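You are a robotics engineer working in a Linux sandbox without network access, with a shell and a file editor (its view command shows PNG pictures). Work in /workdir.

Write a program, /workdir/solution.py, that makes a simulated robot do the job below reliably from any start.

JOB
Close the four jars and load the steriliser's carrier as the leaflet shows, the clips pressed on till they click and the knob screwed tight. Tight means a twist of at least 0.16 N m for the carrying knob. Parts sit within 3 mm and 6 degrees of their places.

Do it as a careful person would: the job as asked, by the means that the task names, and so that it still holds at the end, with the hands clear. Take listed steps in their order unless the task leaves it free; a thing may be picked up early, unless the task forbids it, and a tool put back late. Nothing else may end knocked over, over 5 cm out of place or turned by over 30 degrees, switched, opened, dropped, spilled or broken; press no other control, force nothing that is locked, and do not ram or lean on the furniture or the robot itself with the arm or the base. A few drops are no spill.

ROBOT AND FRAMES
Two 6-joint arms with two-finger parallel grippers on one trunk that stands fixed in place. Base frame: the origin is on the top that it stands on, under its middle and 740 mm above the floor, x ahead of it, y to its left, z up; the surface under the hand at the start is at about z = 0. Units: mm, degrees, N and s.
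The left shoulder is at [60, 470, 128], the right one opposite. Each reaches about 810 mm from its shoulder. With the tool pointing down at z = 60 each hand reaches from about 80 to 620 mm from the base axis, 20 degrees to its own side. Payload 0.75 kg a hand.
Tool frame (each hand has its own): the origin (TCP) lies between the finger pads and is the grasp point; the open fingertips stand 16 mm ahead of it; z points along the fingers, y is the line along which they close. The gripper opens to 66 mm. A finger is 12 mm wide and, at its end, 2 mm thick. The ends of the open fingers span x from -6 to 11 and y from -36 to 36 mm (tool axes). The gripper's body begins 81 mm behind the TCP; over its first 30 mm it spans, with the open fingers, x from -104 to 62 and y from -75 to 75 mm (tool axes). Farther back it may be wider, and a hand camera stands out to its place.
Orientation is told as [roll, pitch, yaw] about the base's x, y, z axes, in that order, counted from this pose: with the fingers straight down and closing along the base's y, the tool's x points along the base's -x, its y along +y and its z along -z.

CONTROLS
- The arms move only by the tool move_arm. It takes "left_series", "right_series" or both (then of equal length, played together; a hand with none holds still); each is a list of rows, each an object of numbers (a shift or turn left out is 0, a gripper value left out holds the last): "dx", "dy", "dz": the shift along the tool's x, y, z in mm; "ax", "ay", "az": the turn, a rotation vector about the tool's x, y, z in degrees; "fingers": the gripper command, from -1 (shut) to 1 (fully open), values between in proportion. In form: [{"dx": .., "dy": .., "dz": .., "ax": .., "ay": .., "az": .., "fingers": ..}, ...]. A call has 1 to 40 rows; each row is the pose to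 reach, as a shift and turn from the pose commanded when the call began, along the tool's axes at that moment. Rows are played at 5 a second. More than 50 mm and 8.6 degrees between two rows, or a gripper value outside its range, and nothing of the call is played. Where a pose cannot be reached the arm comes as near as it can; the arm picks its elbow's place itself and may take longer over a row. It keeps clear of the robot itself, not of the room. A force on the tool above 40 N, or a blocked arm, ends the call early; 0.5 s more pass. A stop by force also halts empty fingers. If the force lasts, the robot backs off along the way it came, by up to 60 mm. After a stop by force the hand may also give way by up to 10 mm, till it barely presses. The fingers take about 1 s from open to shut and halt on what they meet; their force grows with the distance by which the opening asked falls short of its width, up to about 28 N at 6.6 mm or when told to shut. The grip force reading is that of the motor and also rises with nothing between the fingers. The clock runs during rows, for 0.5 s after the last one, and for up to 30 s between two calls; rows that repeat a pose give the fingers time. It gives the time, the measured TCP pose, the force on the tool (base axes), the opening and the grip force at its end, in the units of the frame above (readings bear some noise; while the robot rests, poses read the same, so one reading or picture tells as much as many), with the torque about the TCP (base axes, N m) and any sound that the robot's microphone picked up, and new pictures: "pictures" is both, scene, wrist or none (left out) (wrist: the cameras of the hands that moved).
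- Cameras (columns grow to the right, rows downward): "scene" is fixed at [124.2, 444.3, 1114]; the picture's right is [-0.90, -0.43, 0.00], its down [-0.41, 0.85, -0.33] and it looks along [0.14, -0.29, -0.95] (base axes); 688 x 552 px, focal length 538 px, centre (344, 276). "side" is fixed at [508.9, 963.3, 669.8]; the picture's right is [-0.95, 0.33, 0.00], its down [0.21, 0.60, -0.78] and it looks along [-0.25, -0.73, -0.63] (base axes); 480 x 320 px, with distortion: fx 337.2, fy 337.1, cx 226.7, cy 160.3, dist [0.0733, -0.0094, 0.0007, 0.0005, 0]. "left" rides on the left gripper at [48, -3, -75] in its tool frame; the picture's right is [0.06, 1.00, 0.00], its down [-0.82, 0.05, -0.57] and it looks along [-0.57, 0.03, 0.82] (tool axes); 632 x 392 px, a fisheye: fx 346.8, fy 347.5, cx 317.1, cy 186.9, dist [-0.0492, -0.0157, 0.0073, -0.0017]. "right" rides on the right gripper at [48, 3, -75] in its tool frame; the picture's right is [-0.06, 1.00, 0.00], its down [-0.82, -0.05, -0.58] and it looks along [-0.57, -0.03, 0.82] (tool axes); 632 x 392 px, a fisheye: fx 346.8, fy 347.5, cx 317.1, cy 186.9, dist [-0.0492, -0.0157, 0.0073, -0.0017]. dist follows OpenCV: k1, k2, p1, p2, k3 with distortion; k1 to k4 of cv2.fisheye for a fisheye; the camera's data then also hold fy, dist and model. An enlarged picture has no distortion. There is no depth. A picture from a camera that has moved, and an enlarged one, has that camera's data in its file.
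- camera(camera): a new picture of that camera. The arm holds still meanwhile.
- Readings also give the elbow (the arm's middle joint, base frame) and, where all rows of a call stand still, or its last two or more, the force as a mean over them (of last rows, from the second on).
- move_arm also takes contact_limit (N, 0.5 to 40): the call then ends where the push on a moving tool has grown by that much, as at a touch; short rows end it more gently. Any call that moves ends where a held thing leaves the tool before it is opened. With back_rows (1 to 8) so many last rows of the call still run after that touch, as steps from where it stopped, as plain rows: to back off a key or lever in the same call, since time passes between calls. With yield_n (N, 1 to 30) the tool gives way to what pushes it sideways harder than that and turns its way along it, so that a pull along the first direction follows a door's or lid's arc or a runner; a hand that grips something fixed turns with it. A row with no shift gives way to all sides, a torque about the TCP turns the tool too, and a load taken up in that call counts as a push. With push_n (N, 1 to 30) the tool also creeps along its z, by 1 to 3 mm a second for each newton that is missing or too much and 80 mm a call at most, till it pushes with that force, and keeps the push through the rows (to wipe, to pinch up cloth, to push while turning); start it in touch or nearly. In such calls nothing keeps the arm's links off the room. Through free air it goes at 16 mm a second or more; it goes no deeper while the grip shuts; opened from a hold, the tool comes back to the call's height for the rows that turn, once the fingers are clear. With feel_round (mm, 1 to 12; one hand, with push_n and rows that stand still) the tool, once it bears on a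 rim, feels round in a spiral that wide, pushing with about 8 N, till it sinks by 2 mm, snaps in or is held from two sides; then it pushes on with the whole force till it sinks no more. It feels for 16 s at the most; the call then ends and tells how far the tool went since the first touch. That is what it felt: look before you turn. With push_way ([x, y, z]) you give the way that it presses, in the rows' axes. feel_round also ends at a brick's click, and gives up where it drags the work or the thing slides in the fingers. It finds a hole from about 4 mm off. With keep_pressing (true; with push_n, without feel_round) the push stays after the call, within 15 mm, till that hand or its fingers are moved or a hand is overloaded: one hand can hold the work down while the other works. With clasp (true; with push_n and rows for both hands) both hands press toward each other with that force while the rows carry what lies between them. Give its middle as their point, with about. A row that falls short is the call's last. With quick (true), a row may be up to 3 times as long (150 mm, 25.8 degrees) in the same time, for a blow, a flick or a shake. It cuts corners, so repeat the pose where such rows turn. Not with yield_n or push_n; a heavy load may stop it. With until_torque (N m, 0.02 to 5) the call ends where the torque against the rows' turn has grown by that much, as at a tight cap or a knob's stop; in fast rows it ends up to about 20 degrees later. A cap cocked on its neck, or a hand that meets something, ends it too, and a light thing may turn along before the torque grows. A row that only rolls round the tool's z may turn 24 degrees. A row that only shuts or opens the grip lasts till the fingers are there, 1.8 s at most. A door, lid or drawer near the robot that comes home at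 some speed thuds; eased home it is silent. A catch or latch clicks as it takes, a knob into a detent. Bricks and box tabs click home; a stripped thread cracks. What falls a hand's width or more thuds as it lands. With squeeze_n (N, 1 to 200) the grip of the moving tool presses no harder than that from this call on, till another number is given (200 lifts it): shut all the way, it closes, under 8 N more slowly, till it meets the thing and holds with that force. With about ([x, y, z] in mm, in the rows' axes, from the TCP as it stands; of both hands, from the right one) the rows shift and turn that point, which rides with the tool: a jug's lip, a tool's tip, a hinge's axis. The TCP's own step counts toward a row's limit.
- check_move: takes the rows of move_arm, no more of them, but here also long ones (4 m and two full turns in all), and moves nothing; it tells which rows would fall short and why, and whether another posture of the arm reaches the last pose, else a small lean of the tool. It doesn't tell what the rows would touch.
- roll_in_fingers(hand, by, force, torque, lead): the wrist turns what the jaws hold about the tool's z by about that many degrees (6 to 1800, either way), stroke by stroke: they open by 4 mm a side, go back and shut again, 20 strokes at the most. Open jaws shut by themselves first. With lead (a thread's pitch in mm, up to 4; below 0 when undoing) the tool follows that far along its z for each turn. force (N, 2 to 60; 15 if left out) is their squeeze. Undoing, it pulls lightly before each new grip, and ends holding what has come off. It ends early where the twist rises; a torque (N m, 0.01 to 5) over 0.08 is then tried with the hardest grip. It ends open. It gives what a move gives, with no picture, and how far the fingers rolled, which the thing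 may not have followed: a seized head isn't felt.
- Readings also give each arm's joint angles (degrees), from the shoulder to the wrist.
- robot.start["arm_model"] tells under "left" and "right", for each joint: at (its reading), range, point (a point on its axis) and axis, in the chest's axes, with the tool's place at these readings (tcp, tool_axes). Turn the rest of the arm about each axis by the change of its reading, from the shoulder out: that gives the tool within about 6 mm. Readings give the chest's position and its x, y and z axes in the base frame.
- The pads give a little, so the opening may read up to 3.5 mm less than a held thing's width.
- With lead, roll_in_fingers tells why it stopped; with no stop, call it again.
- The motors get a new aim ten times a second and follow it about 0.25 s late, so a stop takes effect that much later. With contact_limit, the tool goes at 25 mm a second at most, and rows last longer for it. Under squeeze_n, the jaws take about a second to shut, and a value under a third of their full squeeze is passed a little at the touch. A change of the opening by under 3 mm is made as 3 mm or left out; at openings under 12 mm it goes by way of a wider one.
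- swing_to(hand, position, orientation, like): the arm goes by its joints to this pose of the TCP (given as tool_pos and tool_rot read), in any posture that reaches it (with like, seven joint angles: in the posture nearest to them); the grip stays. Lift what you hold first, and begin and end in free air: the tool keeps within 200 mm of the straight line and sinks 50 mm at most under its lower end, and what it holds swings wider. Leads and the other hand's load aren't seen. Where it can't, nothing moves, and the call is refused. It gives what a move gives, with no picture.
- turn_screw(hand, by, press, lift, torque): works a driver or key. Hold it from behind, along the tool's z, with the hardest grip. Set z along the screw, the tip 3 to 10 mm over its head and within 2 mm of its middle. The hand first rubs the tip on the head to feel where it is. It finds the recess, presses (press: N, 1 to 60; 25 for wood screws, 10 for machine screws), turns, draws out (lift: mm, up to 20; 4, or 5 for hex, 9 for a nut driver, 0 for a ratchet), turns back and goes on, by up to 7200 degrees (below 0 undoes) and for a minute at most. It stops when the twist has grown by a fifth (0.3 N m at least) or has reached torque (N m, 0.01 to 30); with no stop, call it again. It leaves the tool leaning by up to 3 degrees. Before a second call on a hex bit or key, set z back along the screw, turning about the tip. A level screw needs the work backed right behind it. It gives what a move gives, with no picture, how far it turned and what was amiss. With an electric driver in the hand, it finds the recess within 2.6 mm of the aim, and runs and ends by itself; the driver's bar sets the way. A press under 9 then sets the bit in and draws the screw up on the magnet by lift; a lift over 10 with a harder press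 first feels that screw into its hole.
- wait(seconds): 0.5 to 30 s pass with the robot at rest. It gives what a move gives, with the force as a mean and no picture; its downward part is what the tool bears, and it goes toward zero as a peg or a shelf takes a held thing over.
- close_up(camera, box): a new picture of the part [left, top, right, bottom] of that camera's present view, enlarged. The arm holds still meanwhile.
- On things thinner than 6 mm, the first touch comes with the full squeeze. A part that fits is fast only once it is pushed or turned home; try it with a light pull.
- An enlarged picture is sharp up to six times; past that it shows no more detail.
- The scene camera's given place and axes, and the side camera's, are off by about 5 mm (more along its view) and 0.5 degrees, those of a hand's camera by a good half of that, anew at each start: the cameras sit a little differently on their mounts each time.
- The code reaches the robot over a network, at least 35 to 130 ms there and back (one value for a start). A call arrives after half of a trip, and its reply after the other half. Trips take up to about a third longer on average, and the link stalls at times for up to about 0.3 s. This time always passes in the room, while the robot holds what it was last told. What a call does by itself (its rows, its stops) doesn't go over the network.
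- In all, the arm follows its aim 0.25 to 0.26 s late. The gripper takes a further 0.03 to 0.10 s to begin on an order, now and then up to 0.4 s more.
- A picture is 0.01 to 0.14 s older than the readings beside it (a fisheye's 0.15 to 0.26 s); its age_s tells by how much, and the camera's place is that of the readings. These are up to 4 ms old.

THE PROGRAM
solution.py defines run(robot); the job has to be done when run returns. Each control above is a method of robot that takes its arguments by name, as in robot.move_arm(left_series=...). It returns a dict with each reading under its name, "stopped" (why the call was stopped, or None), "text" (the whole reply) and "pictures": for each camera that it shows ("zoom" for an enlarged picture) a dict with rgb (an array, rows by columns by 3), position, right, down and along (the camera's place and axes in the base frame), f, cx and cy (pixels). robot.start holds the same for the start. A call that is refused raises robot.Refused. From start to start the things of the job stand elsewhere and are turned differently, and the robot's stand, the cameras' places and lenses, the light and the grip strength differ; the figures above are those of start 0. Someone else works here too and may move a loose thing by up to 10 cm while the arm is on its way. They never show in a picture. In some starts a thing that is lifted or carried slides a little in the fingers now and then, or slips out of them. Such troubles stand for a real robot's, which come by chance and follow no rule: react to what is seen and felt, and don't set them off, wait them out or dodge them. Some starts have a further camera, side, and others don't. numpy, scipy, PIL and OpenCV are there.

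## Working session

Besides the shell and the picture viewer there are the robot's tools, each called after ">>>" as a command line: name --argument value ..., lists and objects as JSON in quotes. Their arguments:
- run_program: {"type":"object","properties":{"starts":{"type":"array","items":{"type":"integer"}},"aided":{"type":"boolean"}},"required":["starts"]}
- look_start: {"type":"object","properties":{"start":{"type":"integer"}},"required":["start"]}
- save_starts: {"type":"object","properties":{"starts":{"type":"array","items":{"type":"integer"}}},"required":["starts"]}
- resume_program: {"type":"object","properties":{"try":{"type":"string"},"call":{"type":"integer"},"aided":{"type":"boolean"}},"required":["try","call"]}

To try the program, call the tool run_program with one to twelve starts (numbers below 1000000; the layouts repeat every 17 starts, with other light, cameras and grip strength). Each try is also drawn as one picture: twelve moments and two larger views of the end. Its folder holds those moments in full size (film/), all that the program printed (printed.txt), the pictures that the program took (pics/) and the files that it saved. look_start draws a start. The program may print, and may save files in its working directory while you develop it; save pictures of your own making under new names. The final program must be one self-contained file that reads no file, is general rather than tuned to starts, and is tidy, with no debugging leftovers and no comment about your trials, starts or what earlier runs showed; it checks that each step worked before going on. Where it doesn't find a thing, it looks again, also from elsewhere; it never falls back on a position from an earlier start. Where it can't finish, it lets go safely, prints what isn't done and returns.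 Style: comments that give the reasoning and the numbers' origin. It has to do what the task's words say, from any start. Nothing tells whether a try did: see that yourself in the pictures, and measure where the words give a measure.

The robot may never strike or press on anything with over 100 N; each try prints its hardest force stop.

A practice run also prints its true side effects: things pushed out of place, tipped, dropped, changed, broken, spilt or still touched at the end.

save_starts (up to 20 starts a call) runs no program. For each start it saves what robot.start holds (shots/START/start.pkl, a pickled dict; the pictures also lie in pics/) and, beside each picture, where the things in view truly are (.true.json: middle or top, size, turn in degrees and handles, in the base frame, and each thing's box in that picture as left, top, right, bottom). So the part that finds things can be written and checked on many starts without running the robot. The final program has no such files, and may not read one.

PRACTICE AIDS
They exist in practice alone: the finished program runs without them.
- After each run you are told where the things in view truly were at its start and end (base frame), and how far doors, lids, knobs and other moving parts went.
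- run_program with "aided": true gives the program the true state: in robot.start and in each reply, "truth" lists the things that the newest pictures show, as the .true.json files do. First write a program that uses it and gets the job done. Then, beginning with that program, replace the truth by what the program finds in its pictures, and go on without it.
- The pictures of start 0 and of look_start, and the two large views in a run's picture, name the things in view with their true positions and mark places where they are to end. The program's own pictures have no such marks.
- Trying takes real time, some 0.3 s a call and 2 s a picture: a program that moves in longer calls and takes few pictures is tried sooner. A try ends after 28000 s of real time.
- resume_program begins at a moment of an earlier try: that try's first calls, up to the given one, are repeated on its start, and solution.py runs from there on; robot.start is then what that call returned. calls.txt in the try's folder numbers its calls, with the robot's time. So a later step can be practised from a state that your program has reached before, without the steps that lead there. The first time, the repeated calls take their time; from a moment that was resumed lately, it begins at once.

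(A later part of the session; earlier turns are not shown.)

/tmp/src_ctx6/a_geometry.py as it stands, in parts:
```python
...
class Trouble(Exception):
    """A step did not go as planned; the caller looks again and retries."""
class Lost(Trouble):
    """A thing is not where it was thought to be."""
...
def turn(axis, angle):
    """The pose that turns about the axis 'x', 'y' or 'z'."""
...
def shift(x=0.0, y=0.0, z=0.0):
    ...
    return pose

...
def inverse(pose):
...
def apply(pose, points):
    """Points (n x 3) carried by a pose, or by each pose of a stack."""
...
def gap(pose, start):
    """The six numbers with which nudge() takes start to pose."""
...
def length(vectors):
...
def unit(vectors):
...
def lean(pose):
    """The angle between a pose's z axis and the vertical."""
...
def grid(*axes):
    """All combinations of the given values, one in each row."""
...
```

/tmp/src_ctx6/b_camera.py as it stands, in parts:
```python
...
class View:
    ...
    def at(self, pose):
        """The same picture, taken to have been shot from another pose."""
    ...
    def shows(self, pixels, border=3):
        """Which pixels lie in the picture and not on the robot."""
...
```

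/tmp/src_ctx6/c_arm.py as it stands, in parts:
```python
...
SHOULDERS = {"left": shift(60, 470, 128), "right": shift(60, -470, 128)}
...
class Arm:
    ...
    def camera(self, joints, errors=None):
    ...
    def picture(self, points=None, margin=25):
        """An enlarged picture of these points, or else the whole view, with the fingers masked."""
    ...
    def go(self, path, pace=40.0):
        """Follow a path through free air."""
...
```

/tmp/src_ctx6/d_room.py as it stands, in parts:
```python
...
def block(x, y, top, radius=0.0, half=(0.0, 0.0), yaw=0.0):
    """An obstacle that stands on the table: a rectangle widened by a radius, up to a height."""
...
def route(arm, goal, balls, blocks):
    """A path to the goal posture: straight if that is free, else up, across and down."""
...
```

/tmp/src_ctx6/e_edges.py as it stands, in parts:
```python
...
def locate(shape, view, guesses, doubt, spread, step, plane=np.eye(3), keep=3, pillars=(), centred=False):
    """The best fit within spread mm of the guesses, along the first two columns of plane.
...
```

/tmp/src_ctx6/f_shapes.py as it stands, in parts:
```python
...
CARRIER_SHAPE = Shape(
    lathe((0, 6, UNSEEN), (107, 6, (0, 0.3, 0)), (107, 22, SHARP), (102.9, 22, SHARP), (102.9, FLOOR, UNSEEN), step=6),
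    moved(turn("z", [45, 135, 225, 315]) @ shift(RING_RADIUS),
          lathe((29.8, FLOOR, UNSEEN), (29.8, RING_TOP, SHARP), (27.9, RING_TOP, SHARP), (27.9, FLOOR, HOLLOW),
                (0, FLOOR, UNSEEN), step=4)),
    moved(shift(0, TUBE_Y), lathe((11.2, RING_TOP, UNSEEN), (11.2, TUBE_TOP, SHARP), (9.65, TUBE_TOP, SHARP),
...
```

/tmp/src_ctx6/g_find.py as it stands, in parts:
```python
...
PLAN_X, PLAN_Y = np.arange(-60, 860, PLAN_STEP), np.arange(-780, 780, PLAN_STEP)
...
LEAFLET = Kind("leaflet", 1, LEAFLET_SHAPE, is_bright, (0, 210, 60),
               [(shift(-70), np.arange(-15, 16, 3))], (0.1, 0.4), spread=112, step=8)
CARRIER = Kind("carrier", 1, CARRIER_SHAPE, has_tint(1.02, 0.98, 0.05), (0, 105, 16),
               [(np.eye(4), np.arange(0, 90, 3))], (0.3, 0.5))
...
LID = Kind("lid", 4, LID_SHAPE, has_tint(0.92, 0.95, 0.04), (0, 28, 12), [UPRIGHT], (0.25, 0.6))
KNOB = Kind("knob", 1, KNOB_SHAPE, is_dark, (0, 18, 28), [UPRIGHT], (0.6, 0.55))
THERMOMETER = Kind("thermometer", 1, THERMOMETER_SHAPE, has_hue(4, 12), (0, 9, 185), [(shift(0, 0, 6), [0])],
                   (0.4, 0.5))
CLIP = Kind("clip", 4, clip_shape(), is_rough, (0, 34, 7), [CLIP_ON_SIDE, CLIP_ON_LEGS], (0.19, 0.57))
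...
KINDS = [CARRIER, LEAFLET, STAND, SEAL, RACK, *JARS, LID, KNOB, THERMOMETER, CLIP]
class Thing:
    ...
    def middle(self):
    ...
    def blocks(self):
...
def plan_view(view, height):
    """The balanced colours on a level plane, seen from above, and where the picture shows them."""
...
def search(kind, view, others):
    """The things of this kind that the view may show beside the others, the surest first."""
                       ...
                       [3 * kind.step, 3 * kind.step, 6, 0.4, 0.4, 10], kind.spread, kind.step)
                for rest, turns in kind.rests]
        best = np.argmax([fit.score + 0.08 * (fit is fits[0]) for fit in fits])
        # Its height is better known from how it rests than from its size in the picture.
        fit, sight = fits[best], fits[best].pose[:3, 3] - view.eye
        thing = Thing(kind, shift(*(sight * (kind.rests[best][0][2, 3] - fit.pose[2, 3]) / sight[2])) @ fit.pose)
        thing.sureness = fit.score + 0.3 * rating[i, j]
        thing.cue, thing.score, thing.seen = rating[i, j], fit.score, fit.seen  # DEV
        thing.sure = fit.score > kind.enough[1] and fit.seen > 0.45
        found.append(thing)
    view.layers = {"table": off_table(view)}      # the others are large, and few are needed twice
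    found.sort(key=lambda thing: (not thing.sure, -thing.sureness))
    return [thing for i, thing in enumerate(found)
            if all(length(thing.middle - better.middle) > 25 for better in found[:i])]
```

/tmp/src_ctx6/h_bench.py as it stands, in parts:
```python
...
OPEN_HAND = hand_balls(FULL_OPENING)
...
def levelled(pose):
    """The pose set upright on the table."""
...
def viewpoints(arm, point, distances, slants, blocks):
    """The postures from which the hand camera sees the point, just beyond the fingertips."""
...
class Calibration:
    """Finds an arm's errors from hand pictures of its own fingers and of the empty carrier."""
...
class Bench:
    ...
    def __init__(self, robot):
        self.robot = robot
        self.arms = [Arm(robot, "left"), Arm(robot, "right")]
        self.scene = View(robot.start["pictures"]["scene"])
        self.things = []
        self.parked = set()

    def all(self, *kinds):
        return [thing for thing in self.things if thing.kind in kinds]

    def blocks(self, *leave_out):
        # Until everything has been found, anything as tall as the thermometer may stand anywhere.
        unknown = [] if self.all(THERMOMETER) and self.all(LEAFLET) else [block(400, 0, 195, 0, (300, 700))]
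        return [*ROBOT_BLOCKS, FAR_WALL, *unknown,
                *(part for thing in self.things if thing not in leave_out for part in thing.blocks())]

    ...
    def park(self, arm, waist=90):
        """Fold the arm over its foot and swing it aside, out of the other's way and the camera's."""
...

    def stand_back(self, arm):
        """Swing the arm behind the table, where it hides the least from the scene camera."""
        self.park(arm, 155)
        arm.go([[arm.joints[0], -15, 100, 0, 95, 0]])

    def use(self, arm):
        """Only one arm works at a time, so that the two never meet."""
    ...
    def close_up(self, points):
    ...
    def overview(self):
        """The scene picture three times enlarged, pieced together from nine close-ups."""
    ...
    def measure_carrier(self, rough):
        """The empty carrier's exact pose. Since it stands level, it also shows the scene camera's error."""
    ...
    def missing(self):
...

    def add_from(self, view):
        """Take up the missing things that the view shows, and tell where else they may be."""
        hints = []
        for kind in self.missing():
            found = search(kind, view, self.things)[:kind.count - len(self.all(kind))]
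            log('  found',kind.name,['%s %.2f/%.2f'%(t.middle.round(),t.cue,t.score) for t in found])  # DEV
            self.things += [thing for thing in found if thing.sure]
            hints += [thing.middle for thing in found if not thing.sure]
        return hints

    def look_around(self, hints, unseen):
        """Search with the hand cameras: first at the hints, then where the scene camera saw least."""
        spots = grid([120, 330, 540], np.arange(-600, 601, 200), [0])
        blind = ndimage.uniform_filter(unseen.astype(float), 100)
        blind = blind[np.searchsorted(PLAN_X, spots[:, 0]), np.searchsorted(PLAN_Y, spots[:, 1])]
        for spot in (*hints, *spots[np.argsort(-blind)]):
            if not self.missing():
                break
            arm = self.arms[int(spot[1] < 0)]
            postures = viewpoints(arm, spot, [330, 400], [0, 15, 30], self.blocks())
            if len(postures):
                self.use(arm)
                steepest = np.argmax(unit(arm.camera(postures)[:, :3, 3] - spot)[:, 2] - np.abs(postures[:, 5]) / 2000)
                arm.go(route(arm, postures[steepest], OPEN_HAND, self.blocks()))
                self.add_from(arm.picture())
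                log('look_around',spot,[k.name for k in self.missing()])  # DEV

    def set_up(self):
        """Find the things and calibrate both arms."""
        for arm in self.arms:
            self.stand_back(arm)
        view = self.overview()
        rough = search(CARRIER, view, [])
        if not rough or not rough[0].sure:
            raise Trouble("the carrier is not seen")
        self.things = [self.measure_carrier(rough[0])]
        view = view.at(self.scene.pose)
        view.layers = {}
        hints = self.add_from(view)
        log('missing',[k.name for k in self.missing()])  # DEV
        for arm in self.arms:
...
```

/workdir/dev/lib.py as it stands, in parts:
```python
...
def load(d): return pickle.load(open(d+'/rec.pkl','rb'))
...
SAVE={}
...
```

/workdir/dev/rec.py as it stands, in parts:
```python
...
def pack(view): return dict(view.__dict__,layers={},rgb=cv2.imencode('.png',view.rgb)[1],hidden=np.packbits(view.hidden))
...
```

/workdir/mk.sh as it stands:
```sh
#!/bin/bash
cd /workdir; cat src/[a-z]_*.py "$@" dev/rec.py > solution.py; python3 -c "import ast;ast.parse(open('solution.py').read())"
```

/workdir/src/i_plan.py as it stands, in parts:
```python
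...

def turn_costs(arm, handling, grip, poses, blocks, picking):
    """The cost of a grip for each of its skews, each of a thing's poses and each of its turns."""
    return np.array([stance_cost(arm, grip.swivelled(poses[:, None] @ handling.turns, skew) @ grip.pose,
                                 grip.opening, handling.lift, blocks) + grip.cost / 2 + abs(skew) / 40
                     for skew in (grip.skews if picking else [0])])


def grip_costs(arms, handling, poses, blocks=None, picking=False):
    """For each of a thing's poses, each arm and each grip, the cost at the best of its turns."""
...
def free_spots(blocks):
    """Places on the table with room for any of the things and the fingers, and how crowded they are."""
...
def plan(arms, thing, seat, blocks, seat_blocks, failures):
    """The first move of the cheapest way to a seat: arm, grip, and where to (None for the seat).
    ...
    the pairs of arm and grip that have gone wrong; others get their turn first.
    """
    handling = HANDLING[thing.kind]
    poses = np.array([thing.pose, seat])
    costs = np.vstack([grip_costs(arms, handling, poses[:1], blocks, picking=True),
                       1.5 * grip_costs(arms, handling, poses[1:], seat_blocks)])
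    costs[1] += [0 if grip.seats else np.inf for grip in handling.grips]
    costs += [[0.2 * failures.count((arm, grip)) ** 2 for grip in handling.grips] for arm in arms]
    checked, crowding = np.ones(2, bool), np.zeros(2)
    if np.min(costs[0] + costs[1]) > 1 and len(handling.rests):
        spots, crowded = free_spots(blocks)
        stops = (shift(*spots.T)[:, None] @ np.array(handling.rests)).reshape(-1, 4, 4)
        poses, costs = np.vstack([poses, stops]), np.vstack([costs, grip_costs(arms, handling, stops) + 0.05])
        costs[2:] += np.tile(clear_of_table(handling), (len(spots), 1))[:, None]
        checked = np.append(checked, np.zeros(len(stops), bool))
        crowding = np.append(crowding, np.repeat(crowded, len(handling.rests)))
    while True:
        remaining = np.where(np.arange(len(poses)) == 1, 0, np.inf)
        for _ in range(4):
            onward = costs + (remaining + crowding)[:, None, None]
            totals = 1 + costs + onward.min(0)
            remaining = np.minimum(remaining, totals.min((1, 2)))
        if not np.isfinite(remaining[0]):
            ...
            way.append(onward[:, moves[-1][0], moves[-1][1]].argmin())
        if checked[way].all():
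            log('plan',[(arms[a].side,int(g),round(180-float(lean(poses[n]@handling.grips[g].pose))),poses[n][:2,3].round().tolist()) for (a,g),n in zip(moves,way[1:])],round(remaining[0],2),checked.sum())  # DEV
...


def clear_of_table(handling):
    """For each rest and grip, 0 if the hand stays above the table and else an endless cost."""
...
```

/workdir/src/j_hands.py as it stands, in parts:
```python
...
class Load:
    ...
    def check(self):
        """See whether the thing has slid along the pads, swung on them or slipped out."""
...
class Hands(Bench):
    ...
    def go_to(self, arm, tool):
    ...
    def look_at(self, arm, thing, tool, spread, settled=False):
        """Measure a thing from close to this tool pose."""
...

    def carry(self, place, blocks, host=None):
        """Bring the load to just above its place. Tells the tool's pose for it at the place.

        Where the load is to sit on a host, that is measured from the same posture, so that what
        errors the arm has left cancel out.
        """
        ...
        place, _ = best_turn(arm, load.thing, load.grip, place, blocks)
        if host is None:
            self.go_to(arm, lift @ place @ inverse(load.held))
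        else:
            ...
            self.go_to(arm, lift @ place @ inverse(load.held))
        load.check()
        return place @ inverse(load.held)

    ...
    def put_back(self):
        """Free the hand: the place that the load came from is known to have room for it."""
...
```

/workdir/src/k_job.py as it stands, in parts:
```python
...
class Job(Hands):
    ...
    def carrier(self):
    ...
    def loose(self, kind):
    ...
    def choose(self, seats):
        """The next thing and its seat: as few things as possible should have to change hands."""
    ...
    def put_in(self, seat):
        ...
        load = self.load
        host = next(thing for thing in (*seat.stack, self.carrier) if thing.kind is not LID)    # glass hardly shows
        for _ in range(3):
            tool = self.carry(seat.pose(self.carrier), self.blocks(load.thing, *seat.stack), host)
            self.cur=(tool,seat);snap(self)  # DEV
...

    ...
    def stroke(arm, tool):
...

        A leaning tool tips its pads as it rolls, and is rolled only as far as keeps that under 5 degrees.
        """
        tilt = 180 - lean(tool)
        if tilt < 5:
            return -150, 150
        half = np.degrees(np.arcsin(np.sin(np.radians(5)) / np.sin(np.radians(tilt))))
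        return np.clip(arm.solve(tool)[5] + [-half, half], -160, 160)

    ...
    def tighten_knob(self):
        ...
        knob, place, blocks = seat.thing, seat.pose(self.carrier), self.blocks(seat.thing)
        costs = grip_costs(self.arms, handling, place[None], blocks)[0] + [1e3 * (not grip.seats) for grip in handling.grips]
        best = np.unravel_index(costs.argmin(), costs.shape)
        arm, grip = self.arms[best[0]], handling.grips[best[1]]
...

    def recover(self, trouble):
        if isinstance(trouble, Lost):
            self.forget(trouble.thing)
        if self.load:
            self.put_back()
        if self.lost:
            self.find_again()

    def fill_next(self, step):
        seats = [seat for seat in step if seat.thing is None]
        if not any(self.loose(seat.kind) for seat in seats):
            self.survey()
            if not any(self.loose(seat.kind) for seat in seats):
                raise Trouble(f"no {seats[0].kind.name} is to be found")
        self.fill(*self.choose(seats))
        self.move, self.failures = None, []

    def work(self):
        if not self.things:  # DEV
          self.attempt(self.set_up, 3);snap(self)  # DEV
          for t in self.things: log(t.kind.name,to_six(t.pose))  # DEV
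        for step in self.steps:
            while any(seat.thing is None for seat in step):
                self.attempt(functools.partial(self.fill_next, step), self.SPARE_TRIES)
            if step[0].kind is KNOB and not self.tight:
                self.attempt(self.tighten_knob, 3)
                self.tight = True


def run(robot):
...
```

```bash
cd /workdir; cat > /tmp/sub.py <<'EOF'
def sub(f,a,b,n=1):
    f='/workdir/src/'+f
    s=open(f).read();assert s.count(a)>=1,(f,a);open(f,'w').write(s.replace(a,b) if n==0 else s.replace(a,b,n))
def cut(f,a,b,new):
    f='/workdir/src/'+f
    s=open(f).read();i=s.index(a);j=s.index(b,i) if b else len(s);open(f,'w').write(s[:i]+new+s[j:])
EOF
python3 - <<'EOF'
exec(open('/tmp/sub.py').read())
f='h_bench.py'
sub(f,'''        self.parked = set()
''','''        self.parked = set()
        self.lost = []          # things that were not where they were thought to be
        self.searched = False
''')
sub(f,'''        # Until everything has been found, anything as tall as the thermometer may stand anywhere.
        unknown = [] if self.all(THERMOMETER) and self.all(LEAFLET) else [block(400, 0, 195, 0, (300, 700))]
''','''        # Until the tall things have been found, they may stand anywhere.
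        known = self.searched or self.all(THERMOMETER) and self.all(LEAFLET)
        unknown = [] if known else [block(400, 0, 195, 0, (300, 700))]
''')
cut(f,'    def add_from(self, view):',None,'''    def add_from(self, view):
        """Take up the missing things that the view shows, and tell where else they may be."""
        hints = []
        for kind in self.missing():
            found = search(kind, view, self.things)
            # What has been lost more than once at one place is likely a shadow or a glint.
            for thing in found:
                losses = sum(lost.kind is kind and length(lost.middle - thing.middle) < 12 for lost in self.lost)
                thing.margin -= 0.12 * max(0, losses - 1)
            found = sorted(found, key=lambda thing: thing.margin < 0)[:kind.count - len(self.all(kind))]
            log('  found',kind.name,['%s %.2f/%.2f'%(t.middle.round(),t.cue,t.score) for t in found])  # DEV
            self.things += [thing for thing in found if thing.margin >= 0]
            hints += [thing.middle for thing in found if thing.margin < 0]
        return hints

    def look_around(self, spots, kinds):
        """Search with the hand cameras, spot by spot, till none of these kinds is missing."""
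        for spot in spots:
            if not set(kinds) & set(self.missing()):
                break
            self.searched = False
            for arm in sorted(self.arms, key=lambda arm: length(SHOULDERS[arm.side][:3, 3] - spot)):
                postures = viewpoints(arm, spot, [330, 400], [0, 15, 30], self.blocks())
                if len(postures):
                    self.use(arm)
                    steepest = np.argmax(unit(arm.camera(postures)[:, :3, 3] - spot)[:, 2] - np.abs(postures[:, 5]) / 2000)
                    arm.go(route(arm, postures[steepest], OPEN_HAND, self.blocks()))
                    view = arm.picture()
                    SAVE.setdefault('looks',[]).append(pack(view))  # DEV
                    self.add_from(view)
                    log('look_around',spot,[k.name for k in self.missing()])  # DEV
                    break
        self.searched = True

    def spots_to_search(self, view):
        """Take up what the scene camera shows. Then its hints come first, then where it saw least."""
        spots = grid([120, 330, 540], np.arange(-600, 601, 200), [0])
        blind = ndimage.uniform_filter(1.0 - plan_view(view, 0)[1], 100)
        blind = blind[np.searchsorted(PLAN_X, spots[:, 0]), np.searchsorted(PLAN_Y, spots[:, 1])]
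        return [*self.add_from(view), *spots[np.argsort(-blind)]]

    def survey(self, kinds, hints=()):
        """Look for missing things: close by, then with the scene camera, then all over the table."""
        self.look_around(hints, kinds)
        if set(kinds) & set(self.missing()):
            self.clear_view()
            self.look_around(self.spots_to_search(self.overview()), kinds)

    def set_up(self):
        """Find the things and calibrate both arms."""
        self.clear_view()
        view = self.overview()
        rough = search(CARRIER, view, [])
        if not rough:
            raise Trouble("the carrier is not seen")
        self.things, self.searched = [self.measure_carrier(rough[0])], False
        view = view.at(self.scene.pose)
        view.layers = {}
        spots = self.spots_to_search(view)
        log('missing',[k.name for k in self.missing()])  # DEV
        for arm in self.arms:
            self.use(arm)
            Calibration(arm, self.things[0].pose).run(self.blocks())
        self.look_around(spots, KINDS)


''')
sub(f,'''    def stand_back(self, arm):
        """Swing the arm behind the table, where it hides the least from the scene camera."""
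        self.park(arm, 155)
        arm.go([[arm.joints[0], -15, 100, 0, 95, 0]])
''','''    def clear_view(self):
        """Swing the arms behind the table, where they hide the least from the scene camera."""
        for arm in sorted(self.arms, key=lambda arm: arm in self.parked):
            self.park(arm, 155)
            arm.go([[arm.joints[0], -15, 100, 0, 95, 0]])
''')
f='g_find.py'
sub(f,'''        thing.sure = fit.score > kind.enough[1] and fit.seen > 0.45
''','''        thing.margin = fit.score - kind.enough[1] if fit.seen > 0.45 else -1
''')
sub(f,'(not thing.sure, -thing.sureness)','(thing.margin < 0, -thing.sureness)')
f='j_hands.py'
sub(f,'def carry(self, place, blocks, host=None):','def carry(self, place, blocks, hosts=()):')
cut(f,'''        if host is None:
            self.go_to(arm, lift''','''        load.check()
        return place''','''        for host in hosts:
            try:
                pose = self.look_at(arm, host, lift @ place @ inverse(load.held), 3, settled=True)
            except Lost:
                if host is hosts[-1]:
                    raise
                continue
            place = shift(*apply(pose @ inverse(host.pose), [place[:3, 3]])[0] - place[:3, 3]) @ place
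            host.pose[:2, 3] = pose[:2, 3]
            break
        self.go_to(arm, lift @ place @ inverse(load.held))
''')
sub(f,'''Where the load is to sit on a host, that is measured from the same posture, so that what
        errors the arm has left cancel out.''','''Of the hosts that the load is to sit on, the first that shows is measured from nearly the
        same posture, so that what errors the arm has left cancel out.''')
f='k_job.py'
sub(f,'''        host = next(thing for thing in (*seat.stack, self.carrier) if thing.kind is not LID)    # glass hardly shows
''','''        hosts = [thing for thing in (*seat.stack, self.carrier) if thing.kind is not LID]   # glass hardly shows
''')
sub(f,'*seat.stack), host)','*seat.stack), hosts)')
cut(f,'    def recover(self, trouble):','    def fill_next','''    def recover(self, trouble):
        """Free the hand, and find what has been lost."""
        if self.load:
            self.put_back()
        if not isinstance(trouble, Lost):
            return
        if trouble.thing in (self.carrier, *self.seated):
            self.follow_carrier()
        else:
            self.things.remove(trouble.thing)
            self.lost.append(trouble.thing)
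            self.survey([trouble.thing.kind], [trouble.thing.middle * [1, 1, 0]])

    def follow_carrier(self):
        """Find the carrier where it has been pushed to; what stands in it has gone along."""
        self.clear_view()
        pose = self.carrier.pose
        for spread, step, yaws in ((120, 4, np.arange(-40, 41, 4)), (4, 0.8, [0, -2, 2])):
            view = self.close_up(apply(pose, CARRIER.points * (1 + spread / 107)))
            fit = locate(CARRIER_SHAPE, view, pose @ turn("z", yaws), [8, 8, 1, 0.2, 0.2, 5], spread, step)
            pose = levelled(fit.pose)
        log('carrier now',gap(pose,self.carrier.pose),fit.score)  # DEV
        if fit.score < 0.4:
            raise Lost(self.carrier)
        move = pose @ inverse(self.carrier.pose)
        for thing in (self.carrier, *self.seated):
            thing.pose = move @ thing.pose

''')
sub(f,'''            self.survey()
''','''            self.survey([seat.kind for seat in seats])
''')
EOF
cat > dev/p3.py <<'EOF'
exec(open('dev/lib.py').read())
D=pickle.load(open('/tmp/det.pkl','rb'));K={k.name:k for k in KINDS}
for s in (list(map(int,sys.argv[1:])) or sorted(D)):
    st=pickle.load(open(f'shots/{s%17}/start.pkl','rb'))
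    b=Job(type('R',(),{'start':st}));b.things=[Thing(K[n],p) for n,p in D[s]];print('==',s);b.searched=True
    for t in b.things:
        z={'seal':16,'thermometer':6}.get(t.kind.name,0)
        if lean(t.pose)<10: t.pose=shift(0,0,z)@levelled(t.pose)
        elif t.kind is CLIP: t.pose[2,3]=7
    for step in b.steps:
        while 1:
            seats=[x for x in step if x.thing is None and (not x.below or x.below.thing) and b.loose(x.kind)]
            if not seats: break
            t0=time.time();t,seat=b.choose(seats);P=seat.pose(b.carrier);out=[]
            log=lambda *a: out.append(a)
            try: plan(b.arms,t,P,b.blocks(t),b.blocks(t,*seat.stack),[])
            except Trouble as e: print(t.kind.name,t.pose[:2,3].round(),e)
            if out and (out[0][2]>3.2 or t.kind in(KNOB,THERMOMETER) or time.time()-t0>5): print(t.kind.name,t.pose[:2,3].round(),*out[0],round(time.time()-t0,1))
            t.pose=P;seat.thing=t
EOF
python3 dev/p3.py
```

```text
== 18Traceback (most recent call last):
  File "/workdir/dev/p3.py", line 14, in <module>
    t0=time.time();t,seat=b.choose(seats);P=seat.pose(b.carrier);out=[]
                          ~~~~~~~~^^^^^^^
  File "<string>", line 1977, in choose
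  File "<string>", line 1962, in carrier
IndexError: list index out of range
```

```bash
cd /workdir; sed -i 's/b.searched=True/b.searched=True\n    if not b.all(CARRIER): print([n for n,p in D[s]]);continue/' dev/p3.py; time python3 dev/p3.py
```

```text
== 18
['leaflet', 'stand', 'seal', 'seal', 'rack', 'cherry jar', 'bean jar', 'lid', 'lid', 'lid', 'lid', 'knob', 'thermometer', 'clip', 'clip', 'clip', 'clip']
== 19
clip [ 185. -167.] plan [('right', 15, 0, [187.0, 75.0]), ('left', 4, 45, [446.0, -9.0])] 3.65 8 7.3
clip [ 396. -323.] plan [('right', 23, 0, [187.0, 75.0]), ('left', 4, 45, [353.0, -12.0])] 3.7 8 7.0
clip [ 666. -159.] plan [('right', 34, 48, [110.0, -200.0]), ('right', 8, 0, [449.0, -103.0])] 4.33 121 45.6
clip [583. -42.] plan [('right', 27, 30, [155.0, -117.0]), ('right', 4, 45, [355.0, -105.0])] 4.39 8 5.6
knob [ 439. -532.] plan [('right', 0, 0, [401.0, -57.0])] 1.17 2 0.4
thermometer [ 514. -231.] plan [('right', 3, 45, [398.0, 31.0])] 1.69 2 0.3
== 20
clip [183.  -2.] plan [('left', 15, 0, [390.0, 354.0]), ('left', 4, 45, [385.0, 137.0])] 3.61 3 3.4
clip [603.  -1.] plan [('left', 34, 48, [350.0, 400.0]), ('left', 8, 0, [295.0, 40.0])] 4.42 224 58.4
knob [ 407. -121.] plan [('right', 0, 0, [150.0, 40.0]), ('left', 0, 0, [340.0, 89.0])] 2.35 3 0.9
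thermometer [483. -97.] plan [('left', 4, 60, [337.0, 177.0])] 2.15 2 0.2
== 22
clip [134. -57.] plan [('left', 15, 0, [430.0, 354.0]), ('left', 4, 45, [427.0, 117.0])] 3.59 3 3.7
knob [ 478. -296.] plan [('right', 0, 0, [150.0, 80.0]), ('left', 0, 0, [385.0, 66.0])] 2.22 3 0.9
thermometer [ 565. -180.] plan [('right', 4, 60, [376.0, 153.0])] 2.19 2 0.2
== 23
clip [ 410. -311.] plan [('right', 5, 45, [150.0, 120.0]), ('left', 8, 0, [396.0, 98.0])] 3.52 4 3.4
clip [172. -34.] plan [('right', 15, 0, [473.0, -445.0]), ('right', 4, 45, [394.0, 5.0])] 3.59 3 3.2
knob [ 310. -131.] plan [('right', 14, 15, [348.0, 52.0])] 2.24 2 0.6
thermometer [594. -75.] plan [('right', 3, 45, [350.0, 140.0])] 1.8 2 0.2
== 24
clip [ 534. -446.] plan [('right', 4, 45, [470.0, -400.0]), ('right', 9, 15, [453.0, -40.0])] 3.4 3 2.7
clip [172.  19.] plan [('left', 7, 60, [390.0, 360.0]), ('left', 9, 15, [456.0, 54.0])] 3.54 3 3.7
knob [ 496. -159.] plan [('right', 14, 15, [408.0, 9.0])] 2.07 2 0.7
thermometer [ 618. -143.] plan [('right', 3, 45, [320.0, 12.0])] 1.68 2 0.2
== 25
clip [ 429. -123.] plan [('right', 7, 60, [150.0, 160.0]), ('left', 8, 0, [421.0, 108.0])] 3.61 7 4.3
clip [139. -20.] plan [('right', 23, 0, [105.0, -157.0]), ('right', 4, 45, [420.0, 15.0])] 3.63 3 3.7
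clip [603.  60.] plan [('left', 18, 30, [390.0, 354.0]), ('left', 4, 45, [327.0, 109.0])] 4.79 8 3.9
knob [ 433. -355.] plan [('right', 0, 0, [150.0, 80.0]), ('left', 0, 0, [374.0, 62.0])] 2.22 3 0.9
thermometer [ 547. -116.] plan [('right', 3, 45, [374.0, 150.0])] 2.1 2 0.2
== 29
clip [ 445. -235.] plan [('right', 15, 0, [113.0, -155.0]), ('left', 4, 45, [390.0, 74.0])] 3.76 3 3.0
clip [ 556. -297.] plan [('right', 23, 0, [510.0, -434.0]), ('right', 4, 45, [389.0, -19.0])] 3.6 3 2.7
clip [615.   2.] plan [('left', 47, 48, [430.0, 440.0]), ('left', 8, 0, [297.0, 75.0])] 4.85 3 2.5
knob [ 377. -125.] plan [('right', 2, 10, [343.0, 28.0])] 1.76 2 0.5
thermometer [ 532. -174.] plan [('right', 3, 45, [344.0, 116.0])] 1.7 2 0.2
== 32
clip [ 571. -110.] plan [('right', 18, 30, [225.0, 117.0]), ('left', 4, 45, [375.0, -11.0])] 4.7 6 3.9
clip [ 713. -145.] plan [('right', 49, 42, [393.0, -325.0]), ('right', 4, 45, [375.0, -104.0])] 5.23 25 9.6
knob [ 406. -504.] plan [('right', 10, 3, [422.0, -58.0])] 1.39 2 0.3
thermometer [ 545. -314.] plan [('right', 3, 45, [422.0, 30.0])] 1.68 2 0.2
== 33
clip [ 472. -410.] plan [('right', 4, 45, [150.0, -40.0]), ('left', 8, 0, [320.0, 50.0])] 3.36 4 3.4
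clip [ 513. -331.] plan [('right', 7, 60, [150.0, -40.0]), ('left', 8, 0, [410.0, 76.0])] 3.51 3 3.1
clip [  26. -311.] plan [('right', 23, 0, [470.0, -434.0]), ('right', 4, 45, [436.0, -13.0])] 3.61 3 2.8
knob [ 425. -200.] plan [('right', 14, 15, [378.0, 18.0])] 1.99 2 0.4
thermometer [ 583. -120.] plan [('right', 3, 45, [354.0, 103.0])] 1.7 2 0.2
real	5m4.114s
user	5m3.222s
sys	0m0.947s
```

```bash
cd /workdir; python3 - <<'EOF'
exec(open('/tmp/sub.py').read())
f='i_plan.py'
cut(f,'''    checked, crowding = np.ones(2, bool), np.zeros(2)''','''    while True:''','''    crowding = np.zeros(2)
    if np.min(costs[0] + costs[1]) > 1 and len(handling.rests):
        spots, crowded = free_spots(blocks)
        stops = (shift(*spots.T)[:, None] @ np.array(handling.rests)).reshape(-1, 4, 4)
        poses, costs = np.vstack([poses, stops]), np.vstack([costs, grip_costs(arms, handling, stops) + 0.05])
        costs[2:] += np.tile(clear_of_table(handling), (len(spots), 1))[:, None]
        crowding = np.append(crowding, np.repeat(crowded, len(handling.rests)))
    unchecked = np.isfinite(costs) & (np.arange(len(poses)) > 1)[:, None, None]
''')
cut(f,'''        if checked[way].all():''','''def clear_of_table''','''        doubtful = [(a, g, stop) for (a, g), *ends in zip(moves, way, way[1:]) for stop in ends if unchecked[stop, a, g]]
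        if not doubtful:
            log('plan',[(arms[a].side,int(g),round(180-float(lean(poses[n]@handling.grips[g].pose))),poses[n][:2,3].round().tolist()) for (a,g),n in zip(moves,way[1:])],round(remaining[0],2))  # DEV
            return arms[moves[0][0]], handling.grips[moves[0][1]], None if way[1] == 1 else poses[way[1]]
        for a, g, stop in doubtful:
            # Checking the next best stops along with it takes hardly longer.
            batch = np.append(np.argsort(np.where(unchecked[:, a, g], onward[:, a, g], np.inf))[:25], stop)
            batch = batch[unchecked[batch, a, g]]
            if len(batch):
                costs[batch, a, g] = turn_costs(arms[a], handling, handling.grips[g], poses[batch], blocks)[0].min(1)
                unchecked[batch, a, g] = False


''')
sub(f,'def turn_costs(arm, handling, grip, poses, blocks, picking):','def turn_costs(arm, handling, grip, poses, blocks, picking=False):')
f='k_job.py'
sub(f,'''keeps that under 5 degrees.''','''keeps that under 11 degrees.''')
sub(f,'if tilt < 5:','if tilt < 11:')
sub(f,'np.radians(5)) / np.sin','np.radians(11)) / np.sin')
sub(f,'''        costs = grip_costs(self.arms, handling, place[None], blocks)[0] + [1e3 * (not grip.seats) for grip in handling.grips]
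''','''        costs = grip_costs(self.arms, handling, place[None], blocks)[0] + [2 * grip.cost for grip in handling.grips]
''')
EOF
time python3 dev/p3.py 19 20 32; ./mk.sh
```

```text
== 19
clip [ 185. -167.] plan [('right', 15, 0, [187.0, 75.0]), ('left', 4, 45, [446.0, -9.0])] 3.65 3.3
clip [ 396. -323.] plan [('right', 23, 0, [187.0, 75.0]), ('left', 4, 45, [353.0, -12.0])] 3.7 3.2
clip [ 666. -159.] plan [('right', 34, 48, [110.0, -200.0]), ('right', 8, 0, [449.0, -103.0])] 4.33 2.7
clip [583. -42.] plan [('right', 27, 30, [155.0, -117.0]), ('right', 4, 45, [355.0, -105.0])] 4.39 2.5
knob [ 439. -532.] plan [('right', 0, 0, [401.0, -57.0])] 1.17 0.3
thermometer [ 514. -231.] plan [('right', 3, 45, [398.0, 31.0])] 1.69 0.2
== 20
clip [183.  -2.] plan [('left', 15, 0, [390.0, 354.0]), ('left', 4, 45, [385.0, 137.0])] 3.61 2.9
clip [603.  -1.] plan [('left', 34, 48, [350.0, 400.0]), ('left', 8, 0, [295.0, 40.0])] 4.42 2.1
knob [ 407. -121.] plan [('right', 0, 0, [150.0, 40.0]), ('left', 0, 0, [340.0, 89.0])] 2.35 0.9
thermometer [483. -97.] plan [('left', 4, 60, [337.0, 177.0])] 2.15 0.2
== 32
clip [ 571. -110.] plan [('right', 18, 30, [225.0, 117.0]), ('left', 4, 45, [375.0, -11.0])] 4.7 2.7
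clip [ 713. -145.] plan [('right', 49, 42, [393.0, -325.0]), ('right', 4, 45, [375.0, -104.0])] 5.23 2.6
knob [ 406. -504.] plan [('right', 10, 3, [422.0, -58.0])] 1.39 0.3
thermometer [ 545. -314.] plan [('right', 3, 45, [422.0, 30.0])] 1.68 0.2
real	0m55.501s
user	0m55.572s
sys	0m0.104s
```

>>> run_program --starts '[19,24,34]' --aided true

```text
start 19: the program ran to its end; ended at 1262 s after 818 calls; force stops 3, the hardest at 48 N; side effects: none; picture: runs/030_start19/film.png
truly, at the start (base frame, mm): jar carrier middle [395.0, -51.0, 74.0], turned -89.0 degrees; cherry jar middle [403.0, 212.0, 41.0], turned -27.0 degrees; rubber seal middle [283.0, -239.0, 18.0], turned -180.0 degrees; glass lid middle [330.0, 116.0, 9.0], turned 75.0 degrees; bean jar middle [203.0, -9.0, 41.0], turned 116.0 degrees; rubber seal middle [284.0, -323.0, 18.0], turned -180.0 degrees; glass lid middle [172.0, 246.0, 9.0], turned -145.0 degrees; mirabelle jar middle [399.0, 389.0, 41.0], turned -34.0 degrees; rubber seal middle [285.0, -407.0, 18.0], turned -180.0 degrees; glass lid middle [527.0, 275.0, 9.0], turned -50.0 degrees; damson jar middle [267.0, 240.0, 41.0], turned 66.0 degrees; rubber seal middle [285.0, -491.0, 18.0], turned -180.0 degrees; glass lid middle [208.0, 424.0, 9.0], turned 13.0 degrees; preserving thermometer middle [509.0, -225.0, 98.0], turned -105.0 degrees; spring clip middle [581.0, -41.0, 7.0], turned -123.0 degrees; spring clip middle [387.0, -320.0, 7.0], turned 153.0 degrees
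truly, at the end (base frame, mm): jar carrier middle [395.0, -51.0, 74.0], turned -89.0 degrees; cherry jar middle [440.0, -3.0, 53.0], turned -167.0 degrees; rubber seal middle [447.0, -100.0, 92.0], turned -42.0 degrees; glass lid middle [443.0, -96.0, 95.0], turned 94.0 degrees; bean jar middle [443.0, -97.0, 53.0], turned 154.0 degrees; rubber seal middle [354.0, -95.0, 92.0], turned 45.0 degrees; glass lid middle [441.0, -2.0, 95.0], turned 6.0 degrees; mirabelle jar middle [346.0, -5.0, 53.0], turned -35.0 degrees; rubber seal middle [351.0, -8.0, 92.0], turned -43.0 degrees; glass lid middle [347.0, -5.0, 95.0], turned -124.0 degrees; damson jar middle [351.0, -98.0, 53.0], turned -105.0 degrees; rubber seal middle [444.0, 2.0, 92.0], turned 47.0 degrees; glass lid middle [351.0, -98.0, 95.0], turned 177.0 degrees; preserving thermometer middle [509.0, -225.0, 98.0], turned -105.0 degrees; spring clip middle [346.0, -5.0, 99.0], turned 91.0 degrees; spring clip middle [440.0, -3.0, 99.0], turned 91.0 degrees
Trouble: the right arm was stopped: stopped (right hand): the force on the tool passed its limit at 44 N (the readings are from after the stop); the commanded pose is now the measured one
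Trouble: the clip is no longer held as it was
Trouble: the right arm was stopped: stopped (right hand): the force on the tool passed its limit at 48 N (the readings are from after the stop); the commanded pose is now the measured one
Trouble: the clip is no longer held as it was
Trouble: the right arm was stopped: stopped (right hand): the force on the tool passed its limit at 44 N (the readings are from after the stop); the commanded pose is now the measured one
Trouble: the clip is not where it was
Trouble: the clip is no longer held as it was
Trouble: the seal is not where it was
    ~~~~~~~~~~~~~~~^^^^^^^^^^^^^^^^^^^^^^^^
  File "solution.py", line 2096, in press_clip
    seat.below.thing.pose[:2, 3] = seal.pose[:2, 3] = self.measure(arm, seal, 3, settled=True)[:2, 3]
                                                      ~~~~~~~~~~~~^^^^^^^^^^^^^^^^^^^^^^^^^^^^
  File "solution.py", line 1782, in measure
    raise Lost(thing)
<run_path>.Lost: the seal is not where it was

start 24: the program ran to its end; ended at 1347 s after 908 calls; force stops 0; side effects: none; picture: runs/030_start24/film.png
truly, at the start (base frame, mm): jar carrier middle [410.0, 13.0, 74.0], turned -92.0 degrees; cherry jar middle [451.0, 220.0, 41.0], turned -63.0 degrees; rubber seal middle [272.0, -196.0, 18.0], turned 180.0 degrees; glass lid middle [345.0, 290.0, 9.0], turned -140.0 degrees; bean jar middle [441.0, 322.0, 41.0], turned -76.0 degrees; rubber seal middle [272.0, -280.0, 18.0], turned 180.0 degrees; glass lid middle [187.0, 123.0, 9.0], turned -138.0 degrees; mirabelle jar middle [465.0, 499.0, 41.0], turned -134.0 degrees; rubber seal middle [271.0, -364.0, 18.0], turned 180.0 degrees; glass lid middle [207.0, 214.0, 9.0], turned 3.0 degrees; damson jar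 middle [594.0, 17.0, 41.0], turned 108.0 degrees; rubber seal middle [271.0, -448.0, 18.0], turned 180.0 degrees; glass lid middle [340.0, 182.0, 9.0], turned 79.0 degrees; preserving thermometer middle [618.0, -137.0, 98.0], turned -91.0 degrees; spring clip middle [698.0, -325.0, 7.0], turned -66.0 degrees; spring clip middle [179.0, 20.0, 7.0], turned -126.0 degrees
truly, at the end (base frame, mm): jar carrier middle [410.0, 13.0, 74.0], turned -92.0 degrees; cherry jar middle [458.0, 58.0, 53.0], turned -155.0 degrees; rubber seal middle [364.0, -29.0, 92.0], turned 43.0 degrees; glass lid middle [459.0, 58.0, 95.0], turned -23.0 degrees; bean jar middle [454.0, -34.0, 53.0], turned 89.0 degrees; rubber seal middle [366.0, 58.0, 92.0], turned -45.0 degrees; glass lid middle [455.0, -34.0, 95.0], turned -139.0 degrees; mirabelle jar middle [363.0, 61.0, 53.0], turned 177.0 degrees; rubber seal middle [458.0, -38.0, 92.0], turned -47.0 degrees; glass lid middle [361.0, -33.0, 95.0], turned 136.0 degrees; damson jar middle [361.0, -32.0, 53.0], turned 146.0 degrees; rubber seal middle [463.0, 61.0, 92.0], turned 41.0 degrees; glass lid middle [364.0, 61.0, 95.0], turned 78.0 degrees; preserving thermometer middle [618.0, -137.0, 98.0], turned -91.0 degrees; spring clip middle [361.0, -32.0, 99.0], turned 88.0 degrees; spring clip middle [458.0, 58.0, 99.0], turned -92.0 degrees
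Trouble: the right hand has no room to look
Trouble: the seal is not where it was
Trouble: the seal is not where it was
Trouble: the seal is not where it was
Trouble: the seal is not where it was
Trouble: the seal is not where it was
Trouble: the knob is not where it was
Trouble: the knob is not where it was
Trouble: the knob is not where it was
olution.py", line 2174, in tighten_knob
    knob.pose = self.look_at(arm, knob, tool, 4)
                ~~~~~~~~~~~~^^^^^^^^^^^^^^^^^^^^
  File "solution.py", line 1801, in look_at
    return self.measure(arm, thing, spread, settled)
           ~~~~~~~~~~~~^^^^^^^^^^^^^^^^^^^^^^^^^^^^^
  File "solution.py", line 1782, in measure
    raise Lost(thing)
<run_path>.Lost: the knob is not where it was

start 34: the program ran to its end; ended at 885 s after 578 calls; force stops 2, the hardest at 46 N; side effects: none; picture: runs/030_start34/film.png
truly, at the start (base frame, mm): jar carrier middle [374.0, 45.0, 74.0], turned -92.0 degrees; cherry jar middle [193.0, 301.0, 41.0], turned -99.0 degrees; rubber seal middle [223.0, -137.0, 18.0], turned 178.0 degrees; glass lid middle [552.0, 182.0, 9.0], turned 3.0 degrees; bean jar middle [488.0, 333.0, 41.0], turned 152.0 degrees; rubber seal middle [220.0, -221.0, 18.0], turned 178.0 degrees; glass lid middle [178.0, 41.0, 9.0], turned 155.0 degrees; mirabelle jar middle [474.0, 588.0, 41.0], turned 169.0 degrees; rubber seal middle [217.0, -305.0, 18.0], turned 178.0 degrees; glass lid middle [425.0, 451.0, 9.0], turned 24.0 degrees; damson jar middle [554.0, 74.0, 41.0], turned 128.0 degrees; rubber seal middle [214.0, -389.0, 18.0], turned 178.0 degrees; glass lid middle [209.0, 419.0, 9.0], turned 134.0 degrees; preserving thermometer middle [573.0, -156.0, 98.0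], turned -92.0 degrees; spring clip middle [649.0, -237.0, 7.0], turned 86.0 degrees; spring clip middle [551.0, -19.0, 7.0], turned -44.0 degrees
truly, at the end (base frame, mm): jar carrier middle [374.0, 45.0, 74.0], turned -92.0 degrees; cherry jar middle [423.0, 90.0, 53.0], turned -42.0 degrees; rubber seal middle [331.0, 91.0, 92.0], turned -47.0 degrees; glass lid middle [327.0, -1.0, 96.0], turned -73.0 degrees; bean jar middle [420.0, -2.0, 53.0], turned -88.0 degrees; rubber seal middle [427.0, 92.0, 92.0], turned 43.0 degrees; glass lid middle [421.0, -2.0, 95.0], turned 78.0 degrees; mirabelle jar middle [329.0, 95.0, 53.0], turned 112.0 degrees; rubber seal middle [331.0, 3.0, 93.0], turned 44.0 degrees; glass lid middle [424.0, 89.0, 95.0], turned 21.0 degrees; damson jar middle [327.0, 0.0, 53.0], turned 172.0 degrees; rubber seal middle [424.0, -7.0, 92.0], turned -46.0 degrees; glass lid middle [328.0, 94.0, 95.0], turned 103.0 degrees; preserving thermometer middle [573.0, -156.0, 98.0], turned -92.0 degrees; spring clip middle [649.0, -237.0, 7.0], turned 86.0 degrees; spring clip middle [551.0, -19.0, 7.0], turned -44.0 degrees
Trouble: the right arm was stopped: stopped (right hand): the force on the tool passed its limit at 43 N (the readings are from after the stop); the commanded pose is now the measured one
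Trouble: the clip was missed
Trouble: the clip is not where it was
Trouble: the right hand has no room to look
Trouble: the right arm was stopped: stopped (right hand): the force on the tool passed its limit at 46 N (the readings are from after the stop); the commanded pose is now the measured one
Trouble: the clip is not where it was
Trouble: the seal is not where it was
Trouble: the seal is not where it was
    ~~~~~~~~~~~~~~~^^^^^^^^^^^^^^^^^^^^^^^^
  File "solution.py", line 2096, in press_clip
    seat.below.thing.pose[:2, 3] = seal.pose[:2, 3] = self.measure(arm, seal, 3, settled=True)[:2, 3]
                                                      ~~~~~~~~~~~~^^^^^^^^^^^^^^^^^^^^^^^^^^^^
  File "solution.py", line 1782, in measure
    raise Lost(thing)
<run_path>.Lost: the seal is not where it was
```

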